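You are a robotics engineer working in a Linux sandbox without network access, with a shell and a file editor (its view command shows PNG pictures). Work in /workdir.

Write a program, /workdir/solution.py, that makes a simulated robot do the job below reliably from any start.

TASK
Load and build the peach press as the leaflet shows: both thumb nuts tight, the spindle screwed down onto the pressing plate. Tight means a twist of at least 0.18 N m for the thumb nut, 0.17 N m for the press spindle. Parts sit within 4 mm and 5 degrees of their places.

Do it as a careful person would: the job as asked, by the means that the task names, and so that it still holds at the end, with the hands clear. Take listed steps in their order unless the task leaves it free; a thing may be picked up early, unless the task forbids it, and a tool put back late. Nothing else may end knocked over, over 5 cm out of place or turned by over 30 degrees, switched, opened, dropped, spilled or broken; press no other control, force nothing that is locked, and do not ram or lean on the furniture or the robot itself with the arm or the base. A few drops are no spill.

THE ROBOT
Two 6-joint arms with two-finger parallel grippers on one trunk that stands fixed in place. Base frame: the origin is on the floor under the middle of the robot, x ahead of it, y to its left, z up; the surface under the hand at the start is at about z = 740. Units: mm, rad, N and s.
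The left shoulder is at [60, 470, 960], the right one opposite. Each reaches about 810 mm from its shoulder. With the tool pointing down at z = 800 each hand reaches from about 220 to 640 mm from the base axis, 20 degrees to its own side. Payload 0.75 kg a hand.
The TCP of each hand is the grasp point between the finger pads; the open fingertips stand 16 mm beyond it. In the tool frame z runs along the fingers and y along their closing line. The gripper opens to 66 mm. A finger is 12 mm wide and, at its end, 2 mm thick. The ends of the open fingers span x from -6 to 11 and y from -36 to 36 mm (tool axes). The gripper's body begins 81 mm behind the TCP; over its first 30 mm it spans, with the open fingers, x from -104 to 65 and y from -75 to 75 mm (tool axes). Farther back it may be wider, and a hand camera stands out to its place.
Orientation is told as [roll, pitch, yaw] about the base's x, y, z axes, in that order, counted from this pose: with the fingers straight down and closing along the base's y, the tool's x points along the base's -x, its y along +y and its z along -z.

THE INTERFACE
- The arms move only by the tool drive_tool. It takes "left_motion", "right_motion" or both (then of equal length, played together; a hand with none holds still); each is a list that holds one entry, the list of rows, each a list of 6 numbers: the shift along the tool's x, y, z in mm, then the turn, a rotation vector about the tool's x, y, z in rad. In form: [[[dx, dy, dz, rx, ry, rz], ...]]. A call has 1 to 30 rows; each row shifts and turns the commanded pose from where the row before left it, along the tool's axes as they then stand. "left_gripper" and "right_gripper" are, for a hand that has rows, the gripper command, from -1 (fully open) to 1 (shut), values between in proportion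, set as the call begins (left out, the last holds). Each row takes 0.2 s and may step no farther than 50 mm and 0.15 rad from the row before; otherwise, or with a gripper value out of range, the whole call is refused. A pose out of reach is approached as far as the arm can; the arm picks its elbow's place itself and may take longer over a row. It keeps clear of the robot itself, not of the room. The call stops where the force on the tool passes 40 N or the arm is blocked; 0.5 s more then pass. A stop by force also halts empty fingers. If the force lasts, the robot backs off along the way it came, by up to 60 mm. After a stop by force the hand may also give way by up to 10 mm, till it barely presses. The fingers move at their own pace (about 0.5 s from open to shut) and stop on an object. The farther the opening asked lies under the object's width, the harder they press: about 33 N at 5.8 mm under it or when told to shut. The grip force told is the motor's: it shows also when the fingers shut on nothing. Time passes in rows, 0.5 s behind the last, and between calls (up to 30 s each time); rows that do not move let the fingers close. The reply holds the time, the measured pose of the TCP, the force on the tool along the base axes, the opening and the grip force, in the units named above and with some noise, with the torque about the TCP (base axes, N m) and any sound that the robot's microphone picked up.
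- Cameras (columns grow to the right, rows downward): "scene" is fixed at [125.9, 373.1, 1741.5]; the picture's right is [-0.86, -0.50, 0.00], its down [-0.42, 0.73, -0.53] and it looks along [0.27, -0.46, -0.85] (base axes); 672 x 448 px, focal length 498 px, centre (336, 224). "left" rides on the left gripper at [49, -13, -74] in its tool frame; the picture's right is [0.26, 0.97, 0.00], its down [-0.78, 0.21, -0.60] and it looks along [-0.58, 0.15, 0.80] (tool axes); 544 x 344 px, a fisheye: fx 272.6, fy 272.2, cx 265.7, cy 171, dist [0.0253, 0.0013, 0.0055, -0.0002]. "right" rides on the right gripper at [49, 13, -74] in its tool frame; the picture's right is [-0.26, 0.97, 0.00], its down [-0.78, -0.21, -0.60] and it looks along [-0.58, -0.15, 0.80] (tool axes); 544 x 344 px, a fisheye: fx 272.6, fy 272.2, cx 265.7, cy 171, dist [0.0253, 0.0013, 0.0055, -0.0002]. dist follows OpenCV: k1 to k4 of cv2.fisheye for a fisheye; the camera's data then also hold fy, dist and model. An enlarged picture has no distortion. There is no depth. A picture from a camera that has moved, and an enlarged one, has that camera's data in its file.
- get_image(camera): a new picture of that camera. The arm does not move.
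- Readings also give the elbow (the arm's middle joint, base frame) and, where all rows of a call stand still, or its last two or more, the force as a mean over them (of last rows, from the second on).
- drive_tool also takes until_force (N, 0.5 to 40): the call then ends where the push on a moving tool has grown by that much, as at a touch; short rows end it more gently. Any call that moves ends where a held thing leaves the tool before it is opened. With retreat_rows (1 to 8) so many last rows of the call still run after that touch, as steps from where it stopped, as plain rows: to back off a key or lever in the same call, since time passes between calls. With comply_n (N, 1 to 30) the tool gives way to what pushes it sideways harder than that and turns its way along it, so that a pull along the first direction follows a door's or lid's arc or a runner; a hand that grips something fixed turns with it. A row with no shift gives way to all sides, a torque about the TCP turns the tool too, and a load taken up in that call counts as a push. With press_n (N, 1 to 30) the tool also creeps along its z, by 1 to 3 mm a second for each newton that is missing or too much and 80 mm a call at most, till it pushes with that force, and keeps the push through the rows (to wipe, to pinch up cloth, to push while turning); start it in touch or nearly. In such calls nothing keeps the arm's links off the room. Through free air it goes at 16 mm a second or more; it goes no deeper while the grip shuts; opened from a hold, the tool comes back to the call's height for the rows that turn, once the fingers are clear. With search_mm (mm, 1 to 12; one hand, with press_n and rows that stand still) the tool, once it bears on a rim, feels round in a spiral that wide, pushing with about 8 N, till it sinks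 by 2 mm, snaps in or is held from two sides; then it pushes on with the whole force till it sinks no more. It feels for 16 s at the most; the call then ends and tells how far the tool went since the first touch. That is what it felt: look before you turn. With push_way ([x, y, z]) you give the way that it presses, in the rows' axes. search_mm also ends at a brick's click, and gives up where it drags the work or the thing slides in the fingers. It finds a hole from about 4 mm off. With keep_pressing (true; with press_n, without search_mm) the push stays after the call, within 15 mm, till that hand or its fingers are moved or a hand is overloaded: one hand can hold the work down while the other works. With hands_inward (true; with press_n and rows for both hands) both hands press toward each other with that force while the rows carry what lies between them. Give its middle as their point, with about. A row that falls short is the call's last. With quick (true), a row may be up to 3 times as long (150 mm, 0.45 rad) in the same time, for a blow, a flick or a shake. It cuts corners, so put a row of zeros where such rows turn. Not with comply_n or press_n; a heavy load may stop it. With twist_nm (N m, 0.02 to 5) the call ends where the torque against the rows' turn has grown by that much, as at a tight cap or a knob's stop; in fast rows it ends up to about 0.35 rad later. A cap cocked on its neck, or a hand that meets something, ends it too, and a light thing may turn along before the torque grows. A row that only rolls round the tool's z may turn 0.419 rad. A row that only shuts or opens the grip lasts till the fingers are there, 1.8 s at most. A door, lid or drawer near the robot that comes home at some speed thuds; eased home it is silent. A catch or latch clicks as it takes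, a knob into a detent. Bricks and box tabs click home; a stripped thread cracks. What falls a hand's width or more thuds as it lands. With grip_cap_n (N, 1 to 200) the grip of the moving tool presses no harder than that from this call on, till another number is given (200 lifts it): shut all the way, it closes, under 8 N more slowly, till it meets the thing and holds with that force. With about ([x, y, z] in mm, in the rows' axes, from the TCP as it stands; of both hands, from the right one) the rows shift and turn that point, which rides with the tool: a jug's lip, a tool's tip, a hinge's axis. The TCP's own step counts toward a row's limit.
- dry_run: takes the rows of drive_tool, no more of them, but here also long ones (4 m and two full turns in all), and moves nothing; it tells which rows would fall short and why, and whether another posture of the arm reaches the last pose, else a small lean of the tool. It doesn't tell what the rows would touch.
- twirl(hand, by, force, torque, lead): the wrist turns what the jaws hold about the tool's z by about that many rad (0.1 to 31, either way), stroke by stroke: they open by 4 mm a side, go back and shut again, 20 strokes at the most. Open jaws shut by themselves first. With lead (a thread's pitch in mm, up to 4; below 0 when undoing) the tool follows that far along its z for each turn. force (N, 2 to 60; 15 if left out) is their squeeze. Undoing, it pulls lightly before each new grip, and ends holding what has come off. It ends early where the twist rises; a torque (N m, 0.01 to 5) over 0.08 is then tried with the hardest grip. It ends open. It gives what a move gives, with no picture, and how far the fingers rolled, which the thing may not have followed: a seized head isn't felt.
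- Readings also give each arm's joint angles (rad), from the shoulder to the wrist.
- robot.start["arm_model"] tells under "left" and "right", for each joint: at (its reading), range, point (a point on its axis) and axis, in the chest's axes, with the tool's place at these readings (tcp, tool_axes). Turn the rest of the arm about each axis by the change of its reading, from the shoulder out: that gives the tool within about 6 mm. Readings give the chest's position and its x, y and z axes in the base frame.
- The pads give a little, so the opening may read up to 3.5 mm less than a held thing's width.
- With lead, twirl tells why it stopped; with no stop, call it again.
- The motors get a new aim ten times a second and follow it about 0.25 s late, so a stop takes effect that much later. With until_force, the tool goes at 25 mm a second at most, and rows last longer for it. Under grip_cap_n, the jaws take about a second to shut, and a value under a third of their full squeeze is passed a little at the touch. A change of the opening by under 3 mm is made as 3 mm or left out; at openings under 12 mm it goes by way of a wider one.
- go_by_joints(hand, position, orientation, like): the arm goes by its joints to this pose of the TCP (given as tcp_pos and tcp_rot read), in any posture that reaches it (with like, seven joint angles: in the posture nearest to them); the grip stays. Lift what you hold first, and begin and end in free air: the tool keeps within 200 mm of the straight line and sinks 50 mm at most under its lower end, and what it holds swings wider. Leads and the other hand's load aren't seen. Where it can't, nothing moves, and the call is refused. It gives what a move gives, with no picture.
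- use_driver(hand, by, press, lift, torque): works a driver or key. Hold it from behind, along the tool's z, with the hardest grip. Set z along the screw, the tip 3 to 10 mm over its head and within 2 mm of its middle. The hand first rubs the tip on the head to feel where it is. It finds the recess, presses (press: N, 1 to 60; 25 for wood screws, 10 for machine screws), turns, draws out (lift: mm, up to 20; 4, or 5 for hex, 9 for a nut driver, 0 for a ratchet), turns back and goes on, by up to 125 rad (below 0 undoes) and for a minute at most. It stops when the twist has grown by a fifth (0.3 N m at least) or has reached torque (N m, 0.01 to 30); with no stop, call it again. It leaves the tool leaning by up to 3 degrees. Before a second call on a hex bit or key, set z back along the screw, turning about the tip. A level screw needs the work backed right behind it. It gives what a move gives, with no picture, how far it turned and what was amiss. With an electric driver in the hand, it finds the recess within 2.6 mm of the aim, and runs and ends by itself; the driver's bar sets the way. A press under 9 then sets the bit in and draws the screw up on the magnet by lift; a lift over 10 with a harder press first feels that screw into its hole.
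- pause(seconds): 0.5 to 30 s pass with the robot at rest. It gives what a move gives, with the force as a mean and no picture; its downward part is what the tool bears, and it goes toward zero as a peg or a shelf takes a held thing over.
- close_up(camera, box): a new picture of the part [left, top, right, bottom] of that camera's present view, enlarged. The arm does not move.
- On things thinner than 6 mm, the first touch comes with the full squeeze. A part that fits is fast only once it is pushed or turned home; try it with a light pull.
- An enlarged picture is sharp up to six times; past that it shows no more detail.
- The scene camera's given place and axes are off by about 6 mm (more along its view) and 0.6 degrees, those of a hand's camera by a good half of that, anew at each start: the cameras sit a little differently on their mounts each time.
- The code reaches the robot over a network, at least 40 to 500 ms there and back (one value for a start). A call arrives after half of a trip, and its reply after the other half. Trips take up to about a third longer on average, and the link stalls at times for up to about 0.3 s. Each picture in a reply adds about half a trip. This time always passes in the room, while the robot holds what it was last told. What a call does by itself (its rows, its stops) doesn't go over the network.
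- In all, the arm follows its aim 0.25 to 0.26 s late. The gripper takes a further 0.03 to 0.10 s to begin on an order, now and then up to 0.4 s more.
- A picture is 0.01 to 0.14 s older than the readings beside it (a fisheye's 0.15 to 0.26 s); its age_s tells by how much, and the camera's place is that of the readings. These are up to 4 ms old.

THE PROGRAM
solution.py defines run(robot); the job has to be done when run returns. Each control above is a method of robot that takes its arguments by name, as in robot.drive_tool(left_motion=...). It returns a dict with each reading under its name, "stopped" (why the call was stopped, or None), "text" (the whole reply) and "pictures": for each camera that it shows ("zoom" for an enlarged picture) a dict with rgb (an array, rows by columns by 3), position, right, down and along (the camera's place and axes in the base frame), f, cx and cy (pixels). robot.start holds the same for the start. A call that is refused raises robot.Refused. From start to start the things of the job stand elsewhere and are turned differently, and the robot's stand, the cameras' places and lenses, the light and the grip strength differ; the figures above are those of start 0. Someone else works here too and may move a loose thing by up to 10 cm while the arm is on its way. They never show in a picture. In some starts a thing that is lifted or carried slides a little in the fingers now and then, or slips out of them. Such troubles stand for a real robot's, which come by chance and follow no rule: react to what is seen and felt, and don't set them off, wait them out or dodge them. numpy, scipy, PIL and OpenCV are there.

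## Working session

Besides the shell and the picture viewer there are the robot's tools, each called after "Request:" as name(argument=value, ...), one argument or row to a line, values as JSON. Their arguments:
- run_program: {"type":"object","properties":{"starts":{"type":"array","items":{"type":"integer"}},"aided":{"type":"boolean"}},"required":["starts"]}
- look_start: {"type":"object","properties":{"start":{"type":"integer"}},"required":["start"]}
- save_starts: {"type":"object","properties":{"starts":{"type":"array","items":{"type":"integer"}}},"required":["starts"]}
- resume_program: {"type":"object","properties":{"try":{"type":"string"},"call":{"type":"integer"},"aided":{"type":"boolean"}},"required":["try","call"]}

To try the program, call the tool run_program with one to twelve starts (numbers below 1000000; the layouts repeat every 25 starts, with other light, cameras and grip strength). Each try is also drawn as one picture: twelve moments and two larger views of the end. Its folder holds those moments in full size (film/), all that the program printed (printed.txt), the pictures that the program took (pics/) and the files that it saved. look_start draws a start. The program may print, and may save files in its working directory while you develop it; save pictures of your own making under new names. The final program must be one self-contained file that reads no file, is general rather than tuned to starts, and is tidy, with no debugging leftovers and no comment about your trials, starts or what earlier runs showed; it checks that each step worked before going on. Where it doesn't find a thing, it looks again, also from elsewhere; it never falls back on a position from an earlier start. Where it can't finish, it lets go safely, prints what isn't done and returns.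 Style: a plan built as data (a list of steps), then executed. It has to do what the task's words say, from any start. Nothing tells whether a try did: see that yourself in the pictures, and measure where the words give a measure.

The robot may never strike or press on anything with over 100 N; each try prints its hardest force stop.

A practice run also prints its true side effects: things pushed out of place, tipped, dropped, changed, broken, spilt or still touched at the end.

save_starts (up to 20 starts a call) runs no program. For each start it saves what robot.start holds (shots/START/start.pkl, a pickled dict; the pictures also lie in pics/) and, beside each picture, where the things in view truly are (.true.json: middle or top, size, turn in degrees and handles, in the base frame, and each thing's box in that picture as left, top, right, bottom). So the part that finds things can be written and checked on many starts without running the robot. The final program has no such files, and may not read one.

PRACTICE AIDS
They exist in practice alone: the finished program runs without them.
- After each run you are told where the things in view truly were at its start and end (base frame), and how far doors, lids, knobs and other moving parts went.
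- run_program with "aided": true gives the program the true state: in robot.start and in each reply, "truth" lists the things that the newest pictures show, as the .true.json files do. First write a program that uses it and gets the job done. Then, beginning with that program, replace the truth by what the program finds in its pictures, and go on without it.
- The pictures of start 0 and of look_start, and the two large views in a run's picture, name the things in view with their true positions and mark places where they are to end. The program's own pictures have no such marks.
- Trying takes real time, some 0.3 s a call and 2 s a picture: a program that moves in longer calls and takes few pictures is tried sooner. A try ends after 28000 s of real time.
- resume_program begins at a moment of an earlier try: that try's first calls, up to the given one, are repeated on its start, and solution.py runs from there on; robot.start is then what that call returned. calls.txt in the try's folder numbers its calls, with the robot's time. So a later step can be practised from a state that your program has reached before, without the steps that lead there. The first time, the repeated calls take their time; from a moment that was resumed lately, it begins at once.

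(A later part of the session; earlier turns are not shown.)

```bash
cd /workdir; cat src/e_room.py src/f_finding.py src/g_grips.py
```

```text
# ---------------------------------------------------------------- room to move

# Cuts through a finger along the tool's z: (z, least x, greatest x, thickness).
FINGER = [(14.5, -3, 8, 3), (11, -4.5, 9.5, 4.5), (6, -6, 11, 6.5), (0, -8, 13, 9), (-9, -12, 16, 13),
          (-19, -16, 19, 18), (-31, -21, 22, 22), (-45, -27, 27, 27), (-60, -27, 27, 28)]


def hand_spheres(opening):
    """Spheres (x, y, z, radius) that fill the gripper, the fingertips first and with the least to spare."""
    spheres = [(x, side * (opening + thick) / 2, z, thick / 2) for z, low, high, thick in FINGER for side in (-1, 1)
               for x in (low + thick / 2, (low + high) / 2, high - thick / 2)]
    spheres += [(x, y, -83, 15) for x in (-9, 9) for y in range(-66, 67, 22)]
    spheres += [(48, y, -82, 20) for y in (-18, 0, 18)]
    spheres += [(x, y, -114, 24) for x in (-102, -84) for y in (-13, 13)]
    spheres += [(0, 0, z, 33) for z in (-140, -170, -200)] + [(-20, 0, -110, 30), (-60, 0, -114, 27)]
    spheres = np.array(spheres, float)
    spheres[:, 3] += np.interp(spheres[:, 2], [-80, -20, 5], [4, 1.5, 0])
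    return spheres


TIP_SPHERES = 36
UPPER_ARM_SPHERES = np.array([(0, 0, 0, 55), (ELBOW_OFFSET, 0, 0, 50)])
FOREARM_SPHERES = np.array([(0, 0, -back, 34) for back in range(0, 241, 40)], float)


def arm_spheres(arm, joints, hand):
    """The centres and the radii of the spheres of a hand and of its arm."""
    links = list(zip(arm.frames(joints), (UPPER_ARM_SPHERES, FOREARM_SPHERES, hand)))[::-1]
    return (np.concatenate([carry(frame, spheres[:, :3]) for frame, spheres in links], -2),
            np.concatenate([spheres[:, 3] for _, spheres in links]))


class Room:
    """The table and all that is known to stand on it."""

    def __init__(self, arms, things):
        self.arms, self.things = arms, things
        self.front, self.right = 300.0, -610.0
        self.floor = TABLE + 265

    def others(self, *left_out):
        return [thing for thing in self.things if thing.pose is not None and thing not in left_out]

    def bed(self, thing):
        """Slides a thing along the line of sight onto what bears it, as one picture tells distance poorly."""
        shape, others = thing.shape, self.others(thing)
        rest = min(thing.rests, key=lambda pose: (round(abs(lean(pose) - lean(thing.pose)) / 0.4), pose[2, 3]))
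        if shape not in GRIPS or abs(lean(rest) - lean(thing.pose)) > 0.08 + shape.wobble:
            return
        column = shift(*thing.middle[:2], TABLE + np.arange(PEDESTAL) + 0.5)[:, :3, 3]
        ground = TABLE + sum((tray.distance(column) < 0).sum() for tray in others if tray.shape in (DISH, BOARD))
        points = carry(thing.pose, shape.creases[::3, 0])
        if (shape.wobble < 0.02 and ground > TABLE) or all(other.distance(points).min() > 4 for other in others):
            axis, pivot = unit(np.cross([0, 0, 1], thing.pose[:3, 2])), shift(*thing.middle)
            levelled = pivot @ pose_of(np.r_[0, 0, 0, axis * (lean(rest) - lean(thing.pose))]) @ invert(pivot)
            sight = thing.middle - thing.seen_from
            height = ground + carry(rest, shape.middle[None])[0, 2] - thing.middle[2]
            if abs(height) < 25:
                thing.pose = shift(*sight * height / sight[2]) @ levelled @ thing.pose
        elif lean(rest) < 0.1:
            backs = shift(*np.outer(unit(thing.seen_from - thing.middle), np.arange(0, 6, 0.5)))
            sunk = np.min([other.distance(carry(backs, points)).min(1) for other in others], 0)
            thing.pose = backs[np.minimum(sunk, 0).argmax()] @ thing.pose

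    @contextmanager
    def minding(self, arm, joints):
        """Counts an arm that stands still in a posture among the things."""
        spheres = np.column_stack(arm_spheres(arm, joints, hand_spheres(arm.opening)))
        self.things.append(Thing('arm', Shape([Balls(spheres)]), shift()))
        try:
            yield
        finally:
            self.things.pop()

    def gaps(self, arm, joints, opening=None, left_out=()):
        """How far each of an arm's spheres is from all else; with no opening given, the hand is taken as it is."""
        hand = hand_spheres(arm.opening if opening is None else opening)
        if opening is None and arm.held:
            load = carry(arm.in_hand, arm.held.shape.creases[::3, 0])
            hand, left_out = np.vstack([hand, np.c_[load, np.zeros(len(load))]]), [arm.held, *left_out]
        centres, radii = arm_spheres(arm, joints, hand)
        x, y, z = np.moveaxis(centres, -1, 0)
        trunk = corner_distance(x - 178, z - 828)
        column = corner_distance(np.hypot(x - arm.shoulder[0], y - arm.shoulder[1]) - 110, z - 900)
        least = np.minimum.reduce([z - self.floor, y - self.right + 20, trunk, column])
        for thing in self.others(*left_out):
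            near = length(centres - thing.middle) - radii < thing.shape.radius + 30
            if near.any():
                least[near] = np.minimum(least[near], thing.distance(centres[near]))
        return np.minimum(least - radii, 30.0)

    def clearance(self, arm, joints, opening=None, left_out=()):
        return self.gaps(arm, joints, opening, left_out).min(-1)

    def way_up(self, arm, joints, extra):
        """The postures straight up from one, to `extra` mm over where the hand is in the open, if the arm can."""
        path = arm.solve(shift(z=np.arange(0, 241, 10)) @ arm.tool(joints))
        gaps = self.clearance(arm, path)
        fine = (joint_margin(path) > -0.1) & (gaps > min(gaps[0] - 1, 5))
        fine[1:] &= np.abs(np.diff(path, axis=0)).max(1) < 0.2
        fine[0] = True
        path, gaps = path[np.minimum.accumulate(fine)], gaps[np.minimum.accumulate(fine)]
        return path[:np.argmax(np.minimum(gaps, 19)) + 1 + extra // 10]

    def arc(self, arm, start, goal):
        """A way through the joint angles, raised at the shoulder by as much as it takes to be clear."""
        share = np.linspace(0, 1, 61)[:, None]
        ends = self.clearance(arm, np.array([start, goal])) - 2
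        for lift in np.array([0, 2, 4, 7, 10, 14, 20, 30, 42, 56]) * DEG:
            for wait in (0.0, 0.15, 0.25) if lift else (0.0,):
                progress = np.clip((share - wait) / (1 - 2 * wait), 0, 1)
                path = start + (goal - start) * (3 - 2 * progress) * progress ** 2
                path[:, 1:2] -= lift * np.sin(np.pi / 2 * np.minimum(4 * np.minimum(share, 1 - share), 1))
                places = arm.tool(path)[:, :3, 3]
                needed = np.minimum(ends[0] + 0.1 * length(places - places[0]),
                                    ends[1] + 0.1 * length(places - places[-1]))
                if path[:, 1].min() > JOINT_LOW[1] and (self.clearance(arm, path) >= np.minimum(needed, 22)).all():
                    return path[1:]
        return None

    def way(self, arm, goal, headroom):
        """The three legs of a way to a posture: straight up into the open, across, and straight down."""
        first = [int(np.clip(TABLE + 60 + headroom - arm.tool(end)[2, 3], 0, headroom)) for end in (arm.joints, goal)]
        for extra_up, extra_down in (first, (0, 0), (30, 30), (0, 80), (80, 0), (80, 80), (160, 160)):
            up, down = self.way_up(arm, arm.joints, extra_up), self.way_up(arm, goal, extra_down)[::-1]
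            across = self.arc(arm, up[-1], down[0])
            if across is not None:
                return up[1:], across, down[1:]
        return None

    def travel(self, arm, goal, must=True):
        """Takes the arm to a posture, a load on a low way; after a stop it goes on higher and more slowly."""
        for headroom, pace in ((0, 30) if arm.held else (40, 42), (80, 18), (240, 12)):
            legs = self.way(arm, goal, headroom)
            if legs is None:
                break
            if not arm.aim_known:
                arm.take_aim()
            if all(arm.follow(leg, min(pace, limit)) for leg, limit in zip(legs, (15, pace, 12)) if len(leg)):
                return True
            print(f'The {arm.side} arm was stopped on its way.')
        if must:
            raise Trouble(f'the {arm.side} arm has no clear way')
        return False

    def park(self, arm):
        posture = arm.solve(shift(*arm.shoulder + [320, 0, 125]) @ DOWN)
        if np.abs(arm.joints - posture).max() > 0.1:
            self.travel(arm, posture)

    def make_way(self, arm):
        for other in self.arms:
            if other is not arm:
                self.park(other)

# ---------------------------------------------------------------- finding things

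SURVEYS = [[(380, 430, -8), (520, 400, 15), (480, 150, 20), (380, 150, -8)],
           [(340, 280, -14), (450, 520, 8), (580, 470, 28), (540, 260, 28), (420, 100, 12)]]
SIGHTING_NOISE = np.array([0.4, 0.4, 0.4, 0.1 * DEG, 0.1 * DEG, 0.1 * DEG])


def doubt(shape, across, wobble=None):
    """The spread for a fit of a lying thing whose place is known to about `across` mm."""
    wobble = shape.wobble if wobble is None else wobble
    turned = across / shape.radius if shape.symmetry or wobble > 0.02 else 0
    return [across, across, 0.7 + 40 * wobble, wobble, wobble, min(turned, 0.2)]


def extent(thing, margin):
    """Points around a thing, for a picture to hold."""
    points = carry(thing.pose, thing.shape.creases[::3, 0])
    return points + margin * unit(points - thing.middle)


def on_table(pose):
    return shift(*pose[:2, 3], TABLE) @ turn('z', heading(pose[:3, 0]))


def aligned(goal, pose, shape):
    """The goal, turned about its z as near to a pose as the shape's symmetry allows."""
    relative = invert(goal) @ pose
    angle = np.arctan2(relative[1, 0] - relative[0, 1], relative[0, 0] + relative[1, 1])
    return goal @ turn('z', angle - wrap(angle, shape.symmetry) if shape.symmetry else angle)


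class Scout:
    """Finds the things in the arms' pictures, and calibrates the arms on the press base."""

    def __init__(self, arms, room, base):
        self.arms, self.room, self.base = arms, room, base
        self.sightings = []

    def survey(self, stations):
        views = []
        for arm in self.arms:
            for x, y, tilt in stations:
                tool = shift(x, y * np.sign(arm.shoulder[1]), 1090) @ pointing(0, tilt * DEG)
                self.room.travel(arm, arm.solve(tool))
                views.append(arm.look())
            self.room.park(arm)
            if arm.table_colour is None:
                arm.table_colour = table_colour(views[-len(stations):])
        return views

    def clashes(self, thing, pose):
        points = carry(pose, thing.shape.creases[:, 0])
        middle = carry(pose, thing.shape.middle[None])[0]
        twins = [carry(self.base.pose @ solid.pose, thing.shape.middle[None])[0]
                 for solid in self.base.shape.solids if getattr(solid, 'shape', None) is thing.shape]
        return (any(length(middle - twin) < 14 for twin in twins)
                or any((other.distance(points) < -3.5).mean() > 0.06
                       or max(thing.shape.radius, other.shape.radius) < 70 and length(middle - other.middle) < 22
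                       for other in self.room.others(thing)))

    def find(self, thing, views, low=(130, -820), high=(1020, 680), spread=None, heights=(0,)):
        """Looks for a thing all over a patch of the table; gives it a pose if it is there.

        With a `spread` of its own, for an arm not yet calibrated or a fallen thing, a single view has to do.
        """
        shape, others = thing.shape, self.room.others(thing)
        found = [(score, view, pose) for view, height in product(views, heights)
                 for score, pose in likely_poses(view, shape, thing.rests, low, high, TABLE + height)]
        found = [entry for entry in sorted(found, key=lambda entry: -entry[0]) if not self.clashes(thing, entry[2])]
        best, best_merit = None, 0.42
        for _, view, pose in found[:8]:
            first = fit(view, shape, pose, spread or doubt(shape, 2 + shape.radius / 18), others)
            if first.merit < 0.35 or self.clashes(thing, first.pose):
                continue
            merits = [first.merit]
            if not spread:
                witnesses = [other for other in views if other is not view and other.shows(first.pose, shape)]
                checks = [fit(other, shape, first.pose, doubt(shape, 2.5), others) for other in witnesses[:3]]
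                merits += [check.merit for check in checks if check.share > 0.6]
            merit = (sum(merits) + 0.4) / (len(merits) + 1)
            if merit > best_merit:
                best, best_merit, thing.seen_from = first.pose, merit, view.eye
            if best_merit > 0.66:
                break
        thing.pose = thing.pose if best is None else best
        return best is not None

    def find_table_edges(self, views):
        """Takes the table to begin where most of a line across the pictures shows wood."""
        def first_wooden(lines):
            wood = shown = 0
            for view in views:
                seen = carry(invert(view.pose), lines)
                free = view.sample(view.free, view.project(seen)) & (seen[..., 2] > 30)
                wood, shown = wood + (free * view.sample(view.paint('wood'), view.project(seen))).sum(1, float), shown + free.sum(1)
            return lines[np.argmax(np.minimum.accumulate((wood > 0.35 * shown)[::-1])[::-1] & (shown > 0)), 0]

        across, along = np.arange(0, 250, 4.0), np.linspace(0, 1, 80)
        self.room.front = first_wooden(shift(100 + across[:, None], 1000 * along - 500, TABLE)[..., :3, 3])[0]
        self.room.right = first_wooden(shift(300 + 500 * along, across[:, None] - 830, TABLE)[..., :3, 3])[1]

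    def calibration_postures(self, arm, count):
        """Postures, as unlike each other as can be, from which the camera sees the base."""
        azimuth, tilt, spin, far = grid(np.arange(-180, 180, 20) * DEG, np.arange(0, 66, 13) * DEG,
                                        np.arange(-180, 180, 45) * DEG, [230, 300, 380, 460, 560])
        tools = pointing(azimuth, tilt, spin)
        target = self.base.pose[:3, 3] + [0, 0, 40]
        tools[:, :3, 3] = target - (far[:, None] * (tools[:, :3, :3] @ [-0.16, 0, 0.99])
                                    + tools[:, :3, :3] @ arm.mount[:3, 3])
        joints = arm.solve(tools)
        good = (joint_margin(joints) > 0.05) & (joints[:, 4] > 0.4) & (tools[:, 2, 3] > 1030)
        good[good] = self.room.clearance(arm, joints[good]) > 22
        joints, far = joints[good], far[good]
        chosen = [far.argmin()]
        while len(chosen) < count:
            apart = length((joints[:, None] - joints[chosen]) * [1, 2, 1.5, 0.7, 1, 0.5]).min(1)
            chosen.append((apart / far ** 1.5).argmax())
        return sorted(joints[chosen], key=lambda posture: posture[5])

    def calibrate(self, arm):
        """Looks at the base from many sides to learn where the arm and its camera truly are."""
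        good = 0
        for count in (8, 12):
            for joints in self.calibration_postures(arm, count):
                if not self.room.travel(arm, joints, must=False):
                    continue
                far = length(arm.tool()[:3, 3] - self.base.middle) + 80
                view = arm.look(extent(self.base, 15 + far * (0.04 if good > 1 else 0.12)))
                seen = fit(view, self.base.shape, self.base.pose, [0.05 * far] * 3 + [0.05] * 3)
                if seen.merit > 0.5:
                    self.sightings.append((arm, view.joints, invert(view.pose) @ seen.pose))
                    self.solve_errors()
                    good += 1
            if good >= 6:
                arm.mount_doubt = 1.2
                return self.room.park(arm)
        raise Trouble(f'the {arm.side} camera did not see the press base clearly')

    def solve_errors(self):
        start = shift(*self.base.pose[:2, 3], TABLE) @ turn('z', heading(self.base.pose[:3, 0]))

        def misses(values):
            self.base.pose = start @ shift(*values[:2]) @ turn('z', values[2] / 100)
            parts = [values[3:]]
            for arm, errors in zip(self.arms, values[3:].reshape(2, -1)):
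                arm.correct(errors)
                own = [sighting[1:] for sighting in self.sightings if sighting[0] is arm]
                if own:
                    joints, seen = map(np.array, zip(*own))
                    miss = step_of(invert(self.base.pose) @ arm.tool(joints) @ arm.mount @ seen)
                    parts.append((miss / SIGHTING_NOISE).ravel())
            return np.concatenate(parts)

        first = np.concatenate([np.zeros(3)] + [arm.errors for arm in self.arms])
        misses(least_squares(misses, first, loss='soft_l1', f_scale=2, max_nfev=40).x)

    def nearest_first(self, point):
        return sorted(self.arms, key=lambda arm: length(arm.shoulder - point))

    def look_down_on(self, arm, point, tilt, radius=150, far=260):
        """A picture of all that lies around a point, or None if the arm can't take it."""
        toward = heading(point - arm.shoulder)
        tools = pointing(toward + np.array([0, 0.5, -0.5])[:, None], tilt + np.arange(0, 50, 8) * DEG).reshape(-1, 4, 4)
        tools[:, :3, 3] = point - far * tools[:, :3, 2]
        joints = arm.solve(tools)
        good = (joint_margin(joints) > 0.05) & (self.room.clearance(arm, joints) > 25)
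        self.room.make_way(arm)
        if good.any() and self.room.travel(arm, joints[good.argmax()], must=False):
            return arm.look(point + around(radius, 0))
        return None

    def find_near(self, thing, arm, point, tilt):
        """Looks for a thing around a point: flat on the table, then leaning or on top of other things."""
        view, patch = self.look_down_on(arm, point, tilt), (point[:2] - 170, point[:2] + 170)
        return view and (self.find(thing, [view], *patch) or thing.shape in GRIPS
                         and self.find(thing, [view], *patch, [4, 4, 8, 0.2, 0.2, 0.1], (4, 18, 40, 62, 90, 131)))

    def examine(self, thing, arm):
        """Tells from a close picture which way up a fallen thing lies."""
        shape, others, middle = thing.shape, self.room.others(thing), thing.middle
        view = self.look_down_on(arm, middle, 0, shape.radius + 25, 130 + shape.radius)
        ground = max(carry(thing.pose, shape.creases[:, 0])[:, 2].min() - 3, TABLE)
        rests = [rest for rest in thing.rests if carry(rest, shape.creases[:, 0])[:, 2].min() < 2]
        guesses = [pose for rest in rests if view
                   for _, pose in likely_poses(view, shape, [rest], middle[:2] - 30, middle[:2] + 30, ground)[:2]]
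        fits = [fit(view, shape, guess, [3, 3, 4, 0.12, 0.12, 0.12], others) for guess in guesses]
        if fits:
            best = max(fits, key=lambda seen: seen.near_merit + 0.03 * np.cos(lean(seen.pose)))
            if best.near_merit > 0.5:
                thing.pose, thing.seen_from = best.pose, view.eye

    def search(self, thing, lost=True):
        """Looks for a thing that is not where it was: around that place first, then all over the table."""
        if lost:
            print(f'{thing.name}: looking for it again')
        point = np.r_[thing.middle[:2], TABLE]
        last_pose = thing.pose
        arms = self.nearest_first(point)
        self.room.floor += 70
        try:
            if not any(self.find_near(thing, arms[0], point, tilt) for tilt in (0, 25 * DEG)):
                self.room.park(arms[0])
                if not any(self.find(thing, self.survey(stations)) for stations in SURVEYS):
                    raise Trouble(f'the {thing.name} is nowhere to be seen')
            if thing.fallen:
                self.examine(thing, self.nearest_first(thing.middle)[0])
            elif thing.shape.symmetry == np.pi:
                thing.pose = aligned(thing.pose, last_pose, thing.shape)
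            self.room.bed(thing)
        finally:
            self.room.floor -= 70

# ---------------------------------------------------------------- grips

STAND_OFF = 48.0


def pinch(point, lowest, tilt, flip, roll=0.0):
    """A tool pose with the pads at a point, closing along y, and the fingertips down to z = lowest."""
    beyond = (point[2] - lowest - 5.5 * abs(np.sin(tilt))) / (np.cos(tilt) * np.cos(roll))
    return (shift(*point) @ turn('x', roll) @ pointing(0, tilt, flip)
            @ shift(-2 * min(abs(tilt) / 0.2, 1), 0, min(beyond, 16) - 16))


@dataclass
class Grips:
    """The ways to hold a shape, as (tool pose in the shape's frame, cost), and how to work the fingers."""
    ways: list
    width: float
    opening: float
    release: float
    squeeze: float = 200.0
    drop: float = 0.8       # from how high the thing is let go
    overhang: float = 0.0   # how much higher on the bare table, for the fingertips to stay off it

    @cached_property
    def tools(self):
        return np.array([tool for tool, _ in self.ways])

    @cached_property
    def costs(self):
        return np.array([cost for _, cost in self.ways])


def pinches(point, lowest, tilts=(0, 12, 24, 34, 44), roll=0.0, cost=0.0):
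    return [(pinch(point, lowest, tilt * DEG, flip, roll * DEG), cost + (tilt / 45) ** 2)
            for tilt in tilts for flip in (0, np.pi)]


def odd_pinches(point, depth, tilts, roll=0.0):
    """Grips from the side or the foot of a thing, with the fingertips `depth` mm beyond a point."""
    return [(shift(*point) @ turn('x', roll * DEG) @ pointing(0, tilt * DEG, flip) @ shift(-2, 0, depth - 16),
             abs(180 - tilt) / 30) for tilt in tilts for flip in (0, np.pi)]


EITHER_WAY = (0, 16, -16, 32, -32)
GRIPS = {
    PAN: Grips(pinches((0, 51.3, 19), 11, (*EITHER_WAY, 42, -42), roll=-20), width=2, opening=26, release=15),
    DRAIN: Grips(pinches((0, 0, 4), -2) + pinches((0, 0, 5), 1.2, (0, 12, 24), cost=3), 56, OPEN, 64, drop=3),
    RING: Grips(pinches((0, 0, 9), 2.5), width=52, opening=64, release=62, squeeze=3.5),
    DIVIDER: Grips(pinches((0, 0, 2.5), -3.5) + pinches((0, 0, 3), 1, (0, 12), cost=3), 56, OPEN, OPEN, overhang=4),
    SLEEVE: Grips(pinches((0, 31, 60), 51, EITHER_WAY) + pinches((0, 31, 60), 51, (46, -46), cost=3), 3, 20, 13),
    PRESSER: Grips(pinches((0, 0, 28), 20), width=22, opening=40, release=32),
    BAR: Grips([way for x in (0, 25, -25, 50, -50) for roll in (0, 14, -14)
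                for way in pinches((x, 0, 9), 6 if roll else 3, (0, 15, 30, 42), roll, (x / 25) ** 2 + 2 * abs(roll) / 14)],
               width=30, opening=44, release=42),
    NUT: Grips(pinches((0, 0, 11), 3), width=30, opening=46, release=40),
    SPINDLE: Grips([(shift(z=69) @ pointing(0, tilt * DEG, flip) @ shift(-2 * (tilt > 0), 0, -back), (tilt + 12 * back) / 100)
                    for back in (4, 10) for tilt in (0, 30, 45, 60, 75, 90, 105, 120) for flip in (0, np.pi)], 48, 60, 58),
}
# A thing that has fallen over is taken up by one of these, for the other hand to take it from there.
ODD_GRIPS = [
    (DRAIN, Grips(odd_pinches((0, 0, 3), 3.2, [180]) + odd_pinches((0, 0, 3), 2, [166, 154]), 56, OPEN, OPEN)),
    (RING, Grips(odd_pinches((0, 0, 8), 7, [110, 130, 150]), 52, 64, 62, squeeze=3.5)),
    (SLEEVE, Grips(odd_pinches((0, 31, 7), 5, [120, 132, 228, 240]), 3, 20, 13)),
    (PRESSER, Grips(odd_pinches((0, 0, 3.4), 6, [110, 130, 150, 170]), 56, OPEN, OPEN)),
    (BAR, Grips([way for x in (25, -25) for way in odd_pinches((x, 0, 8), 4, [140, 160, 180])], 30, 44, 42)),
    (BAR, Grips([way for x in (30, -30) for way in odd_pinches((x, 0, 8), 6, [140, 160, 180], 90)], 16, 32, 28)),
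    (NUT, Grips(odd_pinches((0, 0, 11.2), 7, [118, 132]) + odd_pinches((0, 0, 11), 3.3, [145, 163, 180]), 30, 46, 40)),
    (SPINDLE, Grips(odd_pinches((0, 0, 68), 4, [135, 150]), 48, 60, 58)),
]
HOLES = {BAR: spots((0, *POSTS), [0], 16), NUT: spots([0], [0], 17)}


def likenesses(shape):
    """The turns after which a shape looks the same."""
    return turn('z', np.arange(0, 2 * np.pi - 1e-6, shape.symmetry or 15 * DEG))


def strain(joints):
    """The cost of a posture: near a joint's end, the stretched elbow or the straight wrist the arm is less exact."""
    margin = joint_margin(joints)
    cost = (3 * np.maximum(0.25 - margin, 0) + 2 * np.maximum(0.85 - joints[..., 2], 0)
            + 3 * np.maximum(0.65 - joints[..., 4], 0) + 0.08 * np.abs(joints[..., 3]) + 0.04 * np.abs(joints[..., 5]))
    return np.where(margin > 0, cost, np.inf)


def work_postures(arm, tools, rise):
    """The postures met at a thing: gripping it, drawing the fingers away, and holding it `rise` mm higher."""
    return arm.solve(np.stack([tools @ shift(z=-back) for back in (0, 8, 22, STAND_OFF)] + [shift(z=rise) @ tools], -3))


def reach_costs(arm, tools, rise):
    joints = work_postures(arm, tools, rise)
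    smooth = np.abs(joints - joints[..., :1, :]).max((-1, -2)) < 0.7
    return np.where(smooth, strain(joints).max(-1), np.inf)


def work_costs(room, arm, left_out, tools, opening, rise, graze=0.0):
    """The cost of working at each of the tool poses; infinite where the arm lacks more than `graze` mm of room."""
    costs = reach_costs(arm, tools, rise)
    possible = np.isfinite(costs)
    if possible.any():
        gaps = room.gaps(arm, work_postures(arm, tools[possible], rise), opening, left_out)
        tips, body = gaps[..., :TIP_SPHERES].min(-1), gaps[..., TIP_SPHERES:].min((-1, -2))
        lacking = np.maximum(np.maximum(-tips[:, 0], 1 - tips[:, 1:].min(1)), 0) + 2 * np.maximum(2 - body, 0)
        costs[possible] += (3 / (1 + tips[:, 1:].min(1).clip(0)) + 6 / (6 + tips[:, 3].clip(0)) + 8 / (4 + body.clip(0))
                            + np.where(lacking > graze, np.inf, 4 * (lacking > 0) + 3 * lacking))
    return costs
```

```bash
cd /workdir; sed -n 1,330p src/h_builder.py
```

```text
# ---------------------------------------------------------------- handling the parts

HOVER = 22.0
GRAZE = 1.5


@dataclass
class Seat:
    """Where a part belongs on the press base."""
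    thing: Thing
    z: float
    x: float = 0.0
    centred_on: tuple = ()
    entry: float = 0.0      # how far above the seat the part can first touch something
    leeway: float = 2.2     # how far aside it may seem to be; more where its place centres it


class Hands:
    """Picks things up and puts them down."""

    def __init__(self, arms, room, scout):
        self.arms, self.room, self.scout = arms, room, scout
        self.taken_from = None

    def costs(self, thing, pose, grips, opening, rise, graze=0.0):
        """The cost of working at a thing in a pose, by arm, turn of the thing and grip."""
        tools = pose @ likenesses(thing.shape)[:, None] @ grips.tools
        return np.array([work_costs(self.room, arm, [thing], tools, opening, rise, graze) for arm in self.arms])

    def pick_costs(self, thing, grips=None):
        grips = grips or GRIPS[thing.shape]
        return self.costs(thing, thing.pose, grips, grips.opening, 25, GRAZE) + grips.costs

    def put_costs(self, thing, goal, entry):
        grips = GRIPS[thing.shape]
        return self.costs(thing, shift(z=grips.drop) @ goal, grips, grips.release, entry + HOVER).min(1)

    def recheck(self, arm, thing):
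        """Looks at a thing from where the arm is and corrects its pose; tells whether it is still there."""
        view, shape = arm.look(extent(thing, 16)), thing.shape
        seen = refit(view, shape, thing.pose, doubt(shape, 3, max(shape.wobble, 0.04 * thing.fallen)),
                     doubt(shape, 9, max(shape.wobble, 0.1)), self.room.others(thing))
        if seen.near_merit > 0.5:
            thing.pose, thing.seen_from = seen.pose, view.eye
            self.room.bed(thing)
        return seen.near_merit > 0.5

    def free_spots(self, thing, keep_clear):
        """Poses in which a thing could lie on the table well clear of all else, the nearest first."""
        shape = thing.shape
        rest = min(shape.rests, key=lambda pose: pose[2, 3])
        headings = np.arange(0, shape.symmetry or 2 * np.pi * (lean(rest) > 0.1) + 0.1, 30 * DEG)
        x, y, yaw = grid(np.arange(self.room.front + 30, 680, 35), np.arange(self.room.right + 80, 560, 35), headings)
        poses = shift(x, y, TABLE) @ turn('z', yaw) @ rest
        points = carry(poses, shape.creases[::len(shape.creases) // 30, 0])
        gaps = np.minimum(points[..., 0] - self.room.front, points[..., 1] - self.room.right - 40).min(1)
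        for other in self.room.others(thing) + list(keep_clear):
            near = length(poses[:, :3, 3] - other.middle) < other.shape.radius + 2 * shape.radius + 40
            gaps[near] = np.minimum(gaps[near], other.distance(points[near]).min(1))
        poses = poses[gaps > 28]
        return poses[np.argsort(length(poses[:, :3, 3] - thing.middle))]

    def best_spot(self, thing, first_costs, later_costs, keep_clear):
        """The free spot to which a thing can be taken, and from which it can be taken on, at the least cost."""
        grips, spots = GRIPS[thing.shape], self.free_spots(thing, keep_clear)
        spots, later = spots[::len(spots) // 250 + 1], later_costs + grips.costs

        def total(put, take):
            return (first_costs + put).min((-1, -2)) + (later + take).min((-1, -2))

        rough = np.full((len(spots), *first_costs.shape), np.inf)
        for side, arm in enumerate(self.arms):
            ways = np.isfinite(first_costs[side]) | (later[side] < later.min() + 1.5)
            if ways.any():
                tools = spots[:, None, None] @ likenesses(thing.shape)[::1 if thing.shape.symmetry else 2, None] @ grips.tools[ways]
                rough[:, side, ways] = reach_costs(arm, tools, 25).min(1)
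        detours = length(spots[:, :3, 3] - thing.middle) / 250
        choices = []
        for index in np.argsort(total(rough, rough) + detours)[:10 if np.isfinite(first_costs).any() else 0]:
            put = self.put_costs(thing, shift(z=grips.overhang) @ spots[index], 0)
            take = self.costs(thing, spots[index], grips, grips.opening, 25).min(1)
            choices.append((total(put, take) + detours[index], spots[index], put))
        return min(choices, key=lambda choice: choice[0], default=(np.inf, None, None))

    def set_aside(self, thing, later_costs=None, keep_clear=()):
        """Moves a thing to a free spot on the table; tells whether it got there."""
        grips = GRIPS[thing.shape]
        if later_costs is None:
            later_costs = np.zeros((len(self.arms), len(grips.tools)))
        cost, spot, put_costs = self.best_spot(thing, self.pick_costs(thing).min(1), later_costs, keep_clear)
        if np.isfinite(cost):
            arm = self.pick(thing, put_costs)
        else:
            choices = [grips] + [odd for shape, odd in ODD_GRIPS if shape is thing.shape and thing.fallen]
            usable = [choice for choice in choices if np.isfinite(self.pick_costs(thing, choice)).any()]
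            if not usable:
                return self.uncover(thing, keep_clear)
            arm = self.pick(thing, np.zeros((len(self.arms), 1)), usable[-1])
            if arm:
                self.measure_load(arm)
                first_costs = np.array([grips.costs + (np.inf if other is arm else 0) for other in self.arms])
                _, spot, put_costs = self.best_spot(thing, first_costs, later_costs, keep_clear)
                arm = self.hand_over(arm, put_costs)
        if arm:
            self.put_down(arm, spot)
        return bool(arm)

    def meeting(self, giver, taker, later_costs):
        """The giver's posture and the taker's grip for passing the held thing in the air between the arms."""
        thing, grips = giver.held, GRIPS[giver.held.shape]
        x, y, z, *angles = grid([380, 460], [-100, 0, 100], [950, 1030], np.arange(0, 360, 30) * DEG,
                                np.array([45, 65, 85]) * DEG, np.arange(0, 360, 45) * DEG)
        tools = shift(x, y, z) @ pointing(*angles)
        costs = reach_costs(giver, tools, 0) + (z - 950) / 200
        tools, costs = tools[costs < 2], costs[costs < 2]
        costs += 20 * (self.room.clearance(giver, giver.solve(tools)) < 25)
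        best = (np.inf, None, None)
        for grip, later in zip(grips.tools, later_costs + grips.costs):
            for turned in likenesses(thing.shape) if later < best[0] else ():
                totals = later + costs + strain(taker.solve(tools @ giver.in_hand @ turned @ grip))
                tool = tools[totals.argmin()]
                if totals.min() < best[0]:
                    taking = tool @ giver.in_hand @ turned @ grip
                    with self.room.minding(giver, giver.solve(tool)):
                        gap = min(self.room.clearance(taker, work_postures(taker, taking, 0), opening, [thing]).min()
                                  for opening in (grips.width, grips.opening))
                    total = totals.min() + reach_costs(taker, taking, 0) + (15 / gap if gap > 2 else np.inf)
                    best = min(best, (total, giver.solve(tool), turned @ grip), key=lambda way: way[0])
        if best[1] is None:
            raise Trouble(f'the {thing.name} cannot be passed to the other hand')
        return best[1:]

    def hand_over(self, giver, later_costs):
        """Passes the held thing to the other hand, which takes it by a grip that suits what comes later."""
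        thing, side = giver.held, 1 - self.arms.index(giver)
        taker = self.arms[side]
        posture, grip = self.meeting(giver, taker, later_costs[side])
        self.room.travel(giver, posture)
        self.measure_load(giver)
        with self.room.minding(giver, giver.joints):
            self.room.travel(taker, taker.solve(thing.pose @ grip @ shift(z=-STAND_OFF)))
            taker.grip(OPEN)
            seen = fit(taker.look(extent(thing, 16)), thing.shape, thing.pose, [2.5] * 3 + [0.03] * 3,
                       self.room.things[-1:])
            thing.pose = aligned(seen.pose, thing.pose, thing.shape) if seen.near_merit > 0.45 else thing.pose
            if not self.grasp(taker, thing, GRIPS[thing.shape], thing.pose @ grip):
                self.room.park(taker)
                raise Trouble(f'the {taker.side} hand got no hold of the {thing.name}')
        self.let_go(giver, giver.grips.release)
        with self.room.minding(taker, taker.joints):
            self.room.park(giver)
        self.measure_load(taker)
        return taker

    def put_down(self, arm, spot):
        thing, grips = arm.held, arm.grips
        goal = self.hover(arm, shift(z=grips.overhang) @ spot, 0)
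        self.measure_load(arm)
        self.lower(arm, aligned(goal, thing.pose, thing.shape), 0, exact=False)
        self.let_go(arm, grips.release)
        thing.pose = shift(z=-grips.drop - grips.overhang) @ thing.pose
        if not self.recheck(arm, thing):
            thing.fallen = True
            self.scout.search(thing)

    def free(self, arm):
        """Lays what an arm holds on the nearest spot that will do or back where it lay, and opens the hand."""
        if arm.held:
            thing, lifted = arm.held, shift(z=arm.grips.overhang)
            thing.pose = arm.tool() @ arm.in_hand
            spots = [*self.free_spots(thing, ())[:200:2], self.taken_from]
            costs = [self.hold_costs(arm, lifted @ spot, 0).min() + 10 * (spot is self.taken_from) for spot in spots]
            self.put_down(arm, spots[np.argmin(costs)])
        arm.grip(OPEN)

    def uncover(self, thing, keep_clear):
        """Sets aside the neighbour that keeps the fingers from a thing."""
        neighbours = [other for other in self.room.others(thing) if other.shape in GRIPS]
        for other in sorted(neighbours, key=lambda other: other.distance(thing.middle))[:3]:
            pose, other.pose = other.pose, None
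            freed = np.isfinite(self.pick_costs(thing)).any()
            other.pose = pose
            if freed and np.isfinite(self.pick_costs(other)).any() and not np.isfinite(self.pick_costs(thing)).any():
                self.set_aside(other, keep_clear=[*keep_clear, Thing('', Shape([Round((70, 0), (70, 30))]), on_table(thing.pose))])
                return False
        return self.rake(thing)

    def rakes(self, thing):
        """The ways to drag a thing by one of its holes toward a shoulder, as (cost, arm, tool pose, pull)."""
        points = carry(thing.pose, thing.shape.creases[::4, 0])
        for arm, hole, aside, far in product(self.arms, HOLES.get(thing.shape, ()), (0, 0.4, -0.4), (75, 45)):
            hole = carry(thing.pose, hole[None])[0]
            azimuth = heading(hole - arm.shoulder) + aside
            pulls = shift(*carry(turn('z', azimuth), spots(np.linspace(0, -far, 4), [0], 0)).T)
            tools = shift(*hole) @ pointing(azimuth, np.arange(20, 50, 7) * DEG) @ shift(-8, 0, -16)
            costs = work_costs(self.room, arm, [thing], pulls[:, None] @ tools, 0, 0).max(0)
            gaps = np.array([other.distance(carry(pulls, points)).min(1) for other in self.room.others(thing)])
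            pushed = (gaps[:, 1:].min(1) < np.minimum(gaps[:, 0] - 2, 3)).sum()
            yield costs.min() + abs(aside) + 100 / far + 8 * pushed, arm, tools[costs.argmin()], pulls[-1]

    def rake(self, thing):
        """Drags a thing that can't be gripped where it lies, with the shut fingertips in one of its holes."""
        cost, arm, tool, pull = min(self.rakes(thing), key=lambda way: way[0], default=[np.inf] * 4)
        if not np.isfinite(cost):
            raise Trouble(f'the {thing.name} is out of reach')
        self.room.make_way(arm)
        self.room.travel(arm, arm.solve(tool @ shift(z=-STAND_OFF)))
        expected = thing.pose
        if self.recheck(arm, thing):
            tool = shift(*thing.middle - carry(expected, thing.shape.middle[None])[0]) @ tool
            arm.grip(0)
            arm.straight(shift(z=10) @ tool, 8)
            arm.settle(shift(z=4) @ tool, across=1.2, upright=2, tries=6)
            sag = arm.sag.copy()
            for goal in (shift(z=-12) @ tool, shift(z=-12) @ pull @ tool, shift(z=30) @ pull @ tool):
                arm.straight(goal, 7)
                arm.sag = sag.copy()
            arm.grip(OPEN)
            thing.pose = pull @ thing.pose
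        self.scout.search(thing, lost=False)
        return False

    def pick(self, thing, later_costs, grips=None):
        """Takes hold of a thing with the arm and grip that suit what comes later; gives the arm, or None."""
        grips = grips or GRIPS[thing.shape]
        costs = self.pick_costs(thing, grips) + later_costs[:, None]
        side, turned, way = np.unravel_index(costs.argmin(), costs.shape)
        arm, grip = self.arms[side], likenesses(thing.shape)[turned] @ grips.tools[way]
        self.room.make_way(arm)
        self.room.travel(arm, arm.solve(thing.pose @ grip @ shift(z=-STAND_OFF)))
        arm.grip(OPEN)
        expected = thing.pose
        if not self.recheck(arm, thing):
            self.scout.search(thing)
            return None
        tool = aligned(thing.pose, expected, thing.shape) @ grip
        change = step_of(invert(expected @ grip) @ tool)
        if (length(change[:3]) > 10 or length(change[3:]) > 0.12
                or not np.isfinite(work_costs(self.room, arm, [thing], tool[None], grips.opening, 25, GRAZE)[0])):
            return None
        if not self.grasp(arm, thing, grips, tool):
            return None
        self.taken_from = thing.pose
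        arm.straight(shift(z=25) @ arm.tool(), 8)
        return arm

    def grasp(self, arm, thing, grips, tool):
        """Moves in from where the hand stands off and shuts the fingers; tells whether they hold the thing."""
        arm.grip(grips.opening)
        arm.straight(tool @ shift(z=-22), 10)
        arm.settle(tool @ shift(z=-20), across=0.8, upright=2.5, tries=5)
        arm.settle(tool @ shift(z=-9), across=1.0, upright=2.0, tries=4)
        arm.settle(tool, across=0.7, upright=0.7, tries=6)
        if length(arm.tool()[:3, 3] - tool[:3, 3]) < 2.5:
            arm.grip(0, grips.squeeze)
            if -5 < arm.opening - grips.width < 4:
                arm.held, arm.in_hand, arm.grips = thing, invert(arm.tool()) @ thing.pose, grips
                return True
        print(f'{thing.name}: no hold, trying again')
        self.let_go(arm, grips.opening)
        return False

    def let_go(self, arm, opening):
        if arm.held:
            arm.drop()
        arm.grip(opening)
        arm.straight(arm.tool() @ shift(z=-STAND_OFF), 8)
        arm.grip(OPEN)

    def hold_costs(self, arm, goal, entry):
        """The cost of putting what the arm holds at a goal, for each of its turns."""
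        grips = arm.grips
        tools = shift(z=grips.drop) @ goal @ likenesses(arm.held.shape) @ invert(arm.in_hand)
        return work_costs(self.room, arm, [arm.held], tools, grips.release, entry + HOVER, graze=6)

    def hover(self, arm, goal, entry):
        """Brings what the arm holds over a goal, turned as suits the arm."""
        costs = self.hold_costs(arm, goal, entry)
        if not np.isfinite(costs.min()):
            raise Trouble(f'the {arm.held.name} cannot be put down there as it is held')
        goal = goal @ likenesses(arm.held.shape)[costs.argmin()]
        self.room.travel(arm, arm.solve(shift(z=entry + HOVER) @ goal @ invert(arm.in_hand)))
        return goal

    def measure_load(self, arm, also=np.zeros((0, 3))):
        """Finds how the held thing lies in the fingers; gives the view, which holds the points `also` as well."""
        thing = arm.held
        thing.pose = arm.tool() @ arm.in_hand
        view = arm.look(np.vstack([extent(thing, 9), also]))
        if arm.opening < arm.grips.width - 8:
            raise Slipped(f'the {arm.drop(fallen=True).name} is gone from the fingers')
        seen = refit(view, thing.shape, view.tool @ arm.in_hand, [1.5] * 3 + [0.035] * 3, [5] * 3 + [0.15] * 3)
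        if seen.near_merit > 0.4:
            arm.in_hand = invert(view.tool) @ seen.pose
        thing.pose = view.tool @ arm.in_hand
        return view

    def lower(self, arm, goal, entry, exact=True):
        """Lowers the held thing to where it can be let go; gives by how much it stays above that."""
        drop, slack = arm.grips.drop, 1 if exact else 4
        spin = 0.35 * DEG if arm.held.shape.symmetry and exact else 5 * DEG
        first = max(entry + 2.5, drop + 4)
        arm.straight(shift(z=first + 5) @ goal @ invert(arm.in_hand), 8)
        arm.settle(shift(z=first) @ goal, arm.in_hand, across=0.55 * slack, spin=spin, tries=12)
        for height in np.linspace(first, drop, int((first - drop) / 6) + 2)[1:]:
            for _ in range(2):
                arm.settle(shift(z=height) @ goal, arm.in_hand, 0.9 * slack, 0.8 if height == drop else 2, 2 * spin, tries=3)
                reached = (arm.tool() @ arm.in_hand - goal)[2, 3]
                if reached < height + (1.5 if height == drop else 3):
                    break
            else:
                break
        return reached - drop


class Press:
    """The press as it grows: each seated part becomes a piece of the base's shape."""

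    def __init__(self, base, room):
        self.base, self.room, self.seated = base, room, {}

    def goal(self, seat):
        middle = np.mean([self.seated[thing][:2, 3] for thing in seat.centred_on] or [[seat.x, 0]], 0)
        return self.base.pose @ shift(*middle, seat.z)

    def measure(self, view, others):
        """Corrects the press's pose from a view; tells whether the view shows it."""
        places = []
        for spread in ([2, 2, 1.2, 0.006, 0.006, 0.015], [9, 9, 2, 0.01, 0.01, 0.08]):
```

```bash
cd /workdir; sed -n 331,600p src/h_builder.py
```

```text
            seen = fit(view, self.base.shape, on_table(self.base.pose), spread, others)
            confirmed = any(length(seen.pose[:3, 3] - place) < 2 for place in places)
            places.append(seen.pose[:3, 3])
            if seen.edges > (0.33 if confirmed else 0.45):
                self.base.pose = seen.pose
                return True
        return False

    def add(self, thing):
        self.seated[thing] = invert(self.base.pose) @ thing.pose
        self.room.things.remove(thing)
        self.reshape()

    def remove(self, thing):
        thing.pose = self.base.pose @ self.seated.pop(thing)
        self.room.things.append(thing)
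        self.reshape()

    def reshape(self):
        self.base.shape = Shape(BASE.solids + [Placed(thing.shape, pose) for thing, pose in self.seated.items()],
                                paints=BASE.paints, symmetry=BASE.symmetry)


# ---------------------------------------------------------------- bringing the base within reach

PULL_HEIGHT = 50.0
TRAILS = np.array([170.0, 250.0, 400.0])    # a pulled base swings round behind its post like a trailer this long


def pulled(pose, post, targets, trail, stages=9):
    """The poses that the base goes through while a post is pulled straight to each target."""
    start = carry(pose, np.array([[post, 0, 0]]))[0, :2]
    ways = (targets - start)[:, None] * np.linspace(0, 1, stages)[:, None]
    yaw = heading(pose[:3, 0])
    aside = wrap(yaw + np.pi * (post < 0) - heading(ways[:, -1:]))
    yaws = yaw - aside + 2 * np.arctan(np.tan(aside / 2) * np.exp(-length(ways) / trail))
    return shift(*np.moveaxis(start + ways, -1, 0), TABLE) @ turn('z', yaws) @ shift(-post)


class Hauler:
    """Pulls the base by a post to where the arms can work on it."""

    def __init__(self, hands, base):
        self.hands, self.room, self.arms, self.base = hands, hands.room, hands.arms, base

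    def awkwardness(self, poses):
        """How badly the base would stand: the nuts and spindle need an upright hand, the parts an arm on their side."""
        shoulders = np.array([arm.shoulder[:2] for arm in self.arms])
        screws = carry(poses, spots((*POSTS, 0), [0], 0))[..., None, :2]
        far = length(screws - shoulders)
        cost = (np.maximum(far.min(-1) - 515, 0) / 32) ** 2 + 30 * np.maximum(far.min(-1) - 560, 0).clip(0, 100) ** 0.5
        cost = cost.sum(-1)
        for thing in self.room.others():
            if thing.shape in GRIPS:
                fetch, screwed = length(thing.middle[:2] - shoulders), thing.shape is NUT
                put = far[..., :2, :].max(-2) + 110 if screwed else far[..., 2, :]
                direct = (np.maximum(np.maximum(put, fetch * (fetch > 690)) - 610, 0) / 110) ** 2 + 9 * (put > 675) + 9 * (fetch > 720)
                cost = cost + np.minimum(direct.min(-1), 2.5)
        corners = carry(poses, spots((-100, 100), (-65, 65), 0))
        return cost + np.maximum(self.room.front + 12 - corners[..., 0].min(-1), 0)

    def in_the_way(self, thing, poses):
        """Whether the base would come too close to a thing on each of these ways."""
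        points = carry(thing.pose, thing.shape.creases[::len(thing.shape.creases) // 40, 0])

        def gap(frames):
            local = np.abs(carry(invert(frames), points[points[:, 2] < TABLE + 160]))
            return corner_distance(local[..., 0] - 100, local[..., 1] - 65).min(-1)

        needed = np.minimum(gap(self.base.pose) - 2 + 25 * np.linspace(0, 1, poses.shape[-3]), 14)
        return (gap(poses) < needed).any((0, -1))

    def pulls(self):
        """All pulls as (cost, post, target, things in the way), the cheapest first."""
        targets = np.array(grid(np.arange(180, 640, 18.0), np.arange(-380, 380, 18.0))).T
        options = []
        for post in POSTS:
            poses = np.array([pulled(self.base.pose, post, targets, trail) for trail in TRAILS])
            ends = self.awkwardness(poses[:, :, -1])
            costs = (ends.max(0) + ends[1]) / 2 + length(poses[1, :, -1, :3, 3] - self.base.pose[:3, 3]) / 200
            costs += np.abs(wrap(heading(poses[0, :, -1, :3, 0]) - heading(poses[2, :, -1, :3, 0]))) * 2
            chosen = np.flatnonzero(costs < self.awkwardness(self.base.pose))
            hit = {thing: self.in_the_way(thing, poses[:, chosen]) for thing in self.room.others(self.base)}
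            for number, index in enumerate(chosen):
                things = [thing for thing in hit if hit[thing][number]]
                if all(thing.shape in GRIPS for thing in things):
                    options.append((costs[index] + 1.5 * len(things), post, targets[index], things))
        return sorted(options, key=lambda option: option[0])

    def grip_for(self, post, target, left_out):
        """The arm and the tool pose that can hold the post all along the pull, with a finger behind it; or None."""
        start = self.base.pose
        way = unit(target - carry(start, np.array([[post, 0, 0]]))[0, :2])
        stages = pulled(start, post, target[None] + 10 * way, TRAILS[1], 4)[0]
        places = carry(stages, np.array([[post, 0, PULL_HEIGHT - 8]]))[:, 0]
        turns = pointing(*grid(np.arange(0, 360, 10) * DEG, np.array([34, 42, 52]) * DEG, [0, np.pi])) @ shift(-2, 0, -2)
        square = np.abs(turns[:, :2, 1] @ way)
        costs = np.tile(np.where(square > 0.78, 40 * (1 - square), np.inf), (len(self.arms), 1))
        for self.base.pose, place in zip(stages, places):
            for side, arm in enumerate(self.arms):
                open_ways = np.isfinite(costs[side])
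                costs[side, open_ways] += work_costs(self.room, arm, left_out, shift(*place) @ turns[open_ways], 44, 0)
        self.base.pose = start
        side, best = np.unravel_index(costs.argmin(), costs.shape)
        return (self.arms[side], turns[best]) if np.isfinite(costs.min()) else None

    def next_pull(self):
        """The best pull that an arm can make, or None if the base stands well enough."""
        now = self.awkwardness(self.base.pose)
        for cost, post, target, things in self.pulls()[:150:3]:
            grip = cost < now - 1.5 and self.grip_for(post, target, things)
            if grip:
                return post, target, things, *grip
        return None

    def pull(self, post, target, arm, wrist):
        def holding():
            return shift(*carry(self.base.pose, np.array([[post, 0, PULL_HEIGHT]]))[0]) @ wrist

        self.room.make_way(arm)
        self.room.travel(arm, arm.solve(holding() @ shift(z=-STAND_OFF)))
        expected = holding()
        if not self.find_base(arm, 3) or length(holding()[:3, 3] - expected[:3, 3]) > 8:
            return
        arm.grip(44)
        arm.straight(holding() @ shift(z=-15), 10)
        arm.settle(holding(), across=1.5, upright=2.5, spin=3 * DEG, tries=5)
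        arm.grip(0)
        if 11 < arm.opening < 19:
            start, sag = arm.tool(), arm.sag.copy()
            origin = reached = carry(self.base.pose, np.array([[post, 0, 0]]))[0, :2]
            for lead in (10, 14, 18, 22, 26, 30):
                if (target - reached) @ unit(target - origin) < 3 or arm.opening < 11:
                    break
                arm.straight(shift(*target - origin + lead * unit(target - reached)) @ start, 9)
                arm.sag, reached = sag.copy(), origin + (arm.tool() - start)[:2, 3]
            arm.relax()
            self.base.pose = pulled(self.base.pose, post, reached[None], TRAILS[1])[0, -1]
        self.hands.let_go(arm, 44)
        self.hands.scout.search(self.base, lost=False)

    def find_base(self, arm, across):
        seen = fit(arm.look(extent(self.base, 10)), self.base.shape, self.base.pose, doubt(self.base.shape, across))
        if seen.edges > 0.5:
            self.base.pose = on_table(seen.pose)
        else:
            self.hands.scout.search(self.base)
        return seen.edges > 0.5


# ---------------------------------------------------------------- threads

ROLLS = np.linspace(-2.8, 2.8, 41)


@dataclass
class Thread:
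    pitch: float
    grasp: float    # the height of the grasp point over the foot of the turned thing
    home: float     # the height of that foot over the table when it has run down
    twist: float    # the torque that counts as tight


class Screwing:
    """Turns a nut or the spindle down its thread, stroke by stroke, with the hand upright over it."""

    def __init__(self, hands, press, thing, thread):
        self.hands, self.room, self.press, self.thing, self.thread = hands, hands.room, press, thing, thread
        self.opening = min(GRIPS[thing.shape].width + 14, OPEN)
        cost, self.arm, self.first, self.last = min(map(self.stroke_of, hands.arms), key=lambda way: way[0])
        if not np.isfinite(cost):
            raise OutOfReach(f'no arm can turn the {thing.name} where the press stands')

    def posture(self, arm, roll, above=0.0):
        joints = arm.solve(shift(*self.thing.pose[:3, 3] + [0, 0, self.thread.grasp + above]) @ DOWN)
        return np.where(np.arange(6) == 5, np.asarray(roll)[..., None], joints)

    def stroke_of(self, arm):
        """The longest stroke that an arm has room for: its cost, the arm, and the rolls at its ends."""
        postures = self.posture(arm, ROLLS)
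        free = self.room.clearance(arm, postures, self.opening, [self.thing, self.press.base]) > 10
        runs = np.split(np.arange(len(ROLLS)), np.flatnonzero(np.diff(free)) + 1)
        run = max(runs, key=lambda run: free[run].sum())
        cost = reach_costs(arm, arm.tool(self.posture(arm, 0.0)), 0) + (20 / len(run) if free[run[0]] else np.inf)
        return cost, arm, ROLLS[run[0]], ROLLS[run[-1]]

    def left_to_go(self):
        return (invert(self.press.base.pose) @ self.thing.pose)[2, 3] - self.thread.home

    def measure(self, view, across):
        """Corrects the pose of the turned thing from a view; tells whether the view shows it."""
        level = shift(*self.thing.pose[:3, 3]) @ turn('z', heading(self.thing.pose[:3, 0]))
        seen = fit(view, self.thing.shape, level, [across, across, 2.5, 0.02, 0.02, 0], [self.press.base])
        if seen.near_merit > 0.45:
            self.thing.pose = seen.pose
        return seen.near_merit > 0.45

    def centre(self, roll, above=0.0):
        self.arm.settle(self.arm.tool(self.posture(self.arm, roll, above)), across=0.9, upright=1.2, spin=0.2, tries=5)

    def stroke(self):
        """Runs the thing down with a light grip; tells whether it met its seat."""
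        arm, start = self.arm, self.arm.joints[5]
        arm.straight(shift(z=-1) @ arm.tool())
        feed = self.thread.pitch * (self.last - start) / (2 * np.pi)
        seated = not arm.roll(self.last - start, feed, 0.4 if self.left_to_go() > 1.5 * feed + 1 else 0.14, twist_nm=0.12)
        arm.grip(self.opening)
        self.thing.pose = shift(z=-self.thread.pitch * (arm.joints[5] - start) / (2 * np.pi)) @ self.thing.pose
        return seated

    def wind_back(self):
        """Rolls the open hand back for the next stroke, with the fingertips kept over the bar."""
        arm = self.arm
        if not arm.aim_known:
            arm.take_aim()
        if (invert(self.thing.pose) @ arm.tool())[2, 3] < self.thread.grasp - 1.5:
            self.centre(arm.joints[5], 1)
        arm.roll(self.first - arm.aim[5])

    def tighten(self):
        """Turns on in small steps with the hardest grip; gives the torque that the thing withstood."""
        arm = self.arm
        arm.roll(0.1)
        friction = np.mean([arm.twist() for _ in range(4) if arm.roll(0.01)])
        arm.grip(0)
        twists = [0.0]
        while len(twists) < 25 and np.mean(twists[-2:]) < self.thread.twist + 0.18 and arm.roll(0.015):
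            twists.append(arm.twist() - friction)
        arm.grip(self.opening)
        return np.convolve(twists, [0.5, 0.5]).max()

    def run(self):
        """Gives the torque that was reached; it breaks off where the press is not seen in its place."""
        arm, thing, twists = self.arm, self.thing, [0.0]
        self.room.make_way(arm)
        self.room.travel(arm, self.posture(arm, self.first, STAND_OFF - 15))
        arm.grip(OPEN)
        view, on_base = arm.look(extent(thing, 45)), invert(self.press.base.pose) @ thing.pose
        if not self.press.measure(view, [thing]):
            return 0.0
        thing.pose = self.press.base.pose @ on_base
        if not self.measure(view, 3):
            return 0.0
        self.centre(self.first, 20)
        arm.straight(arm.tool(self.posture(arm, self.first, 2)), 8)
        for _ in range(int(12 * 5.6 / (self.last - self.first))):
            self.centre(self.first)
            arm.grip(0, 8)
            seated = arm.opening > GRIPS[thing.shape].width - 8 and self.stroke()
            if arm.opening < self.opening - 3:
                break
            self.wind_back()
            if not self.measure(arm.look(extent(thing, 13)), 1):
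                break
            if seated:
                self.centre(self.first)
                twists.append(self.tighten())
                if twists[-1] > self.thread.twist + 0.12 or len(twists) > 4:
                    break
                self.wind_back()
        self.hands.let_go(arm, self.opening)
        return max(twists)
```

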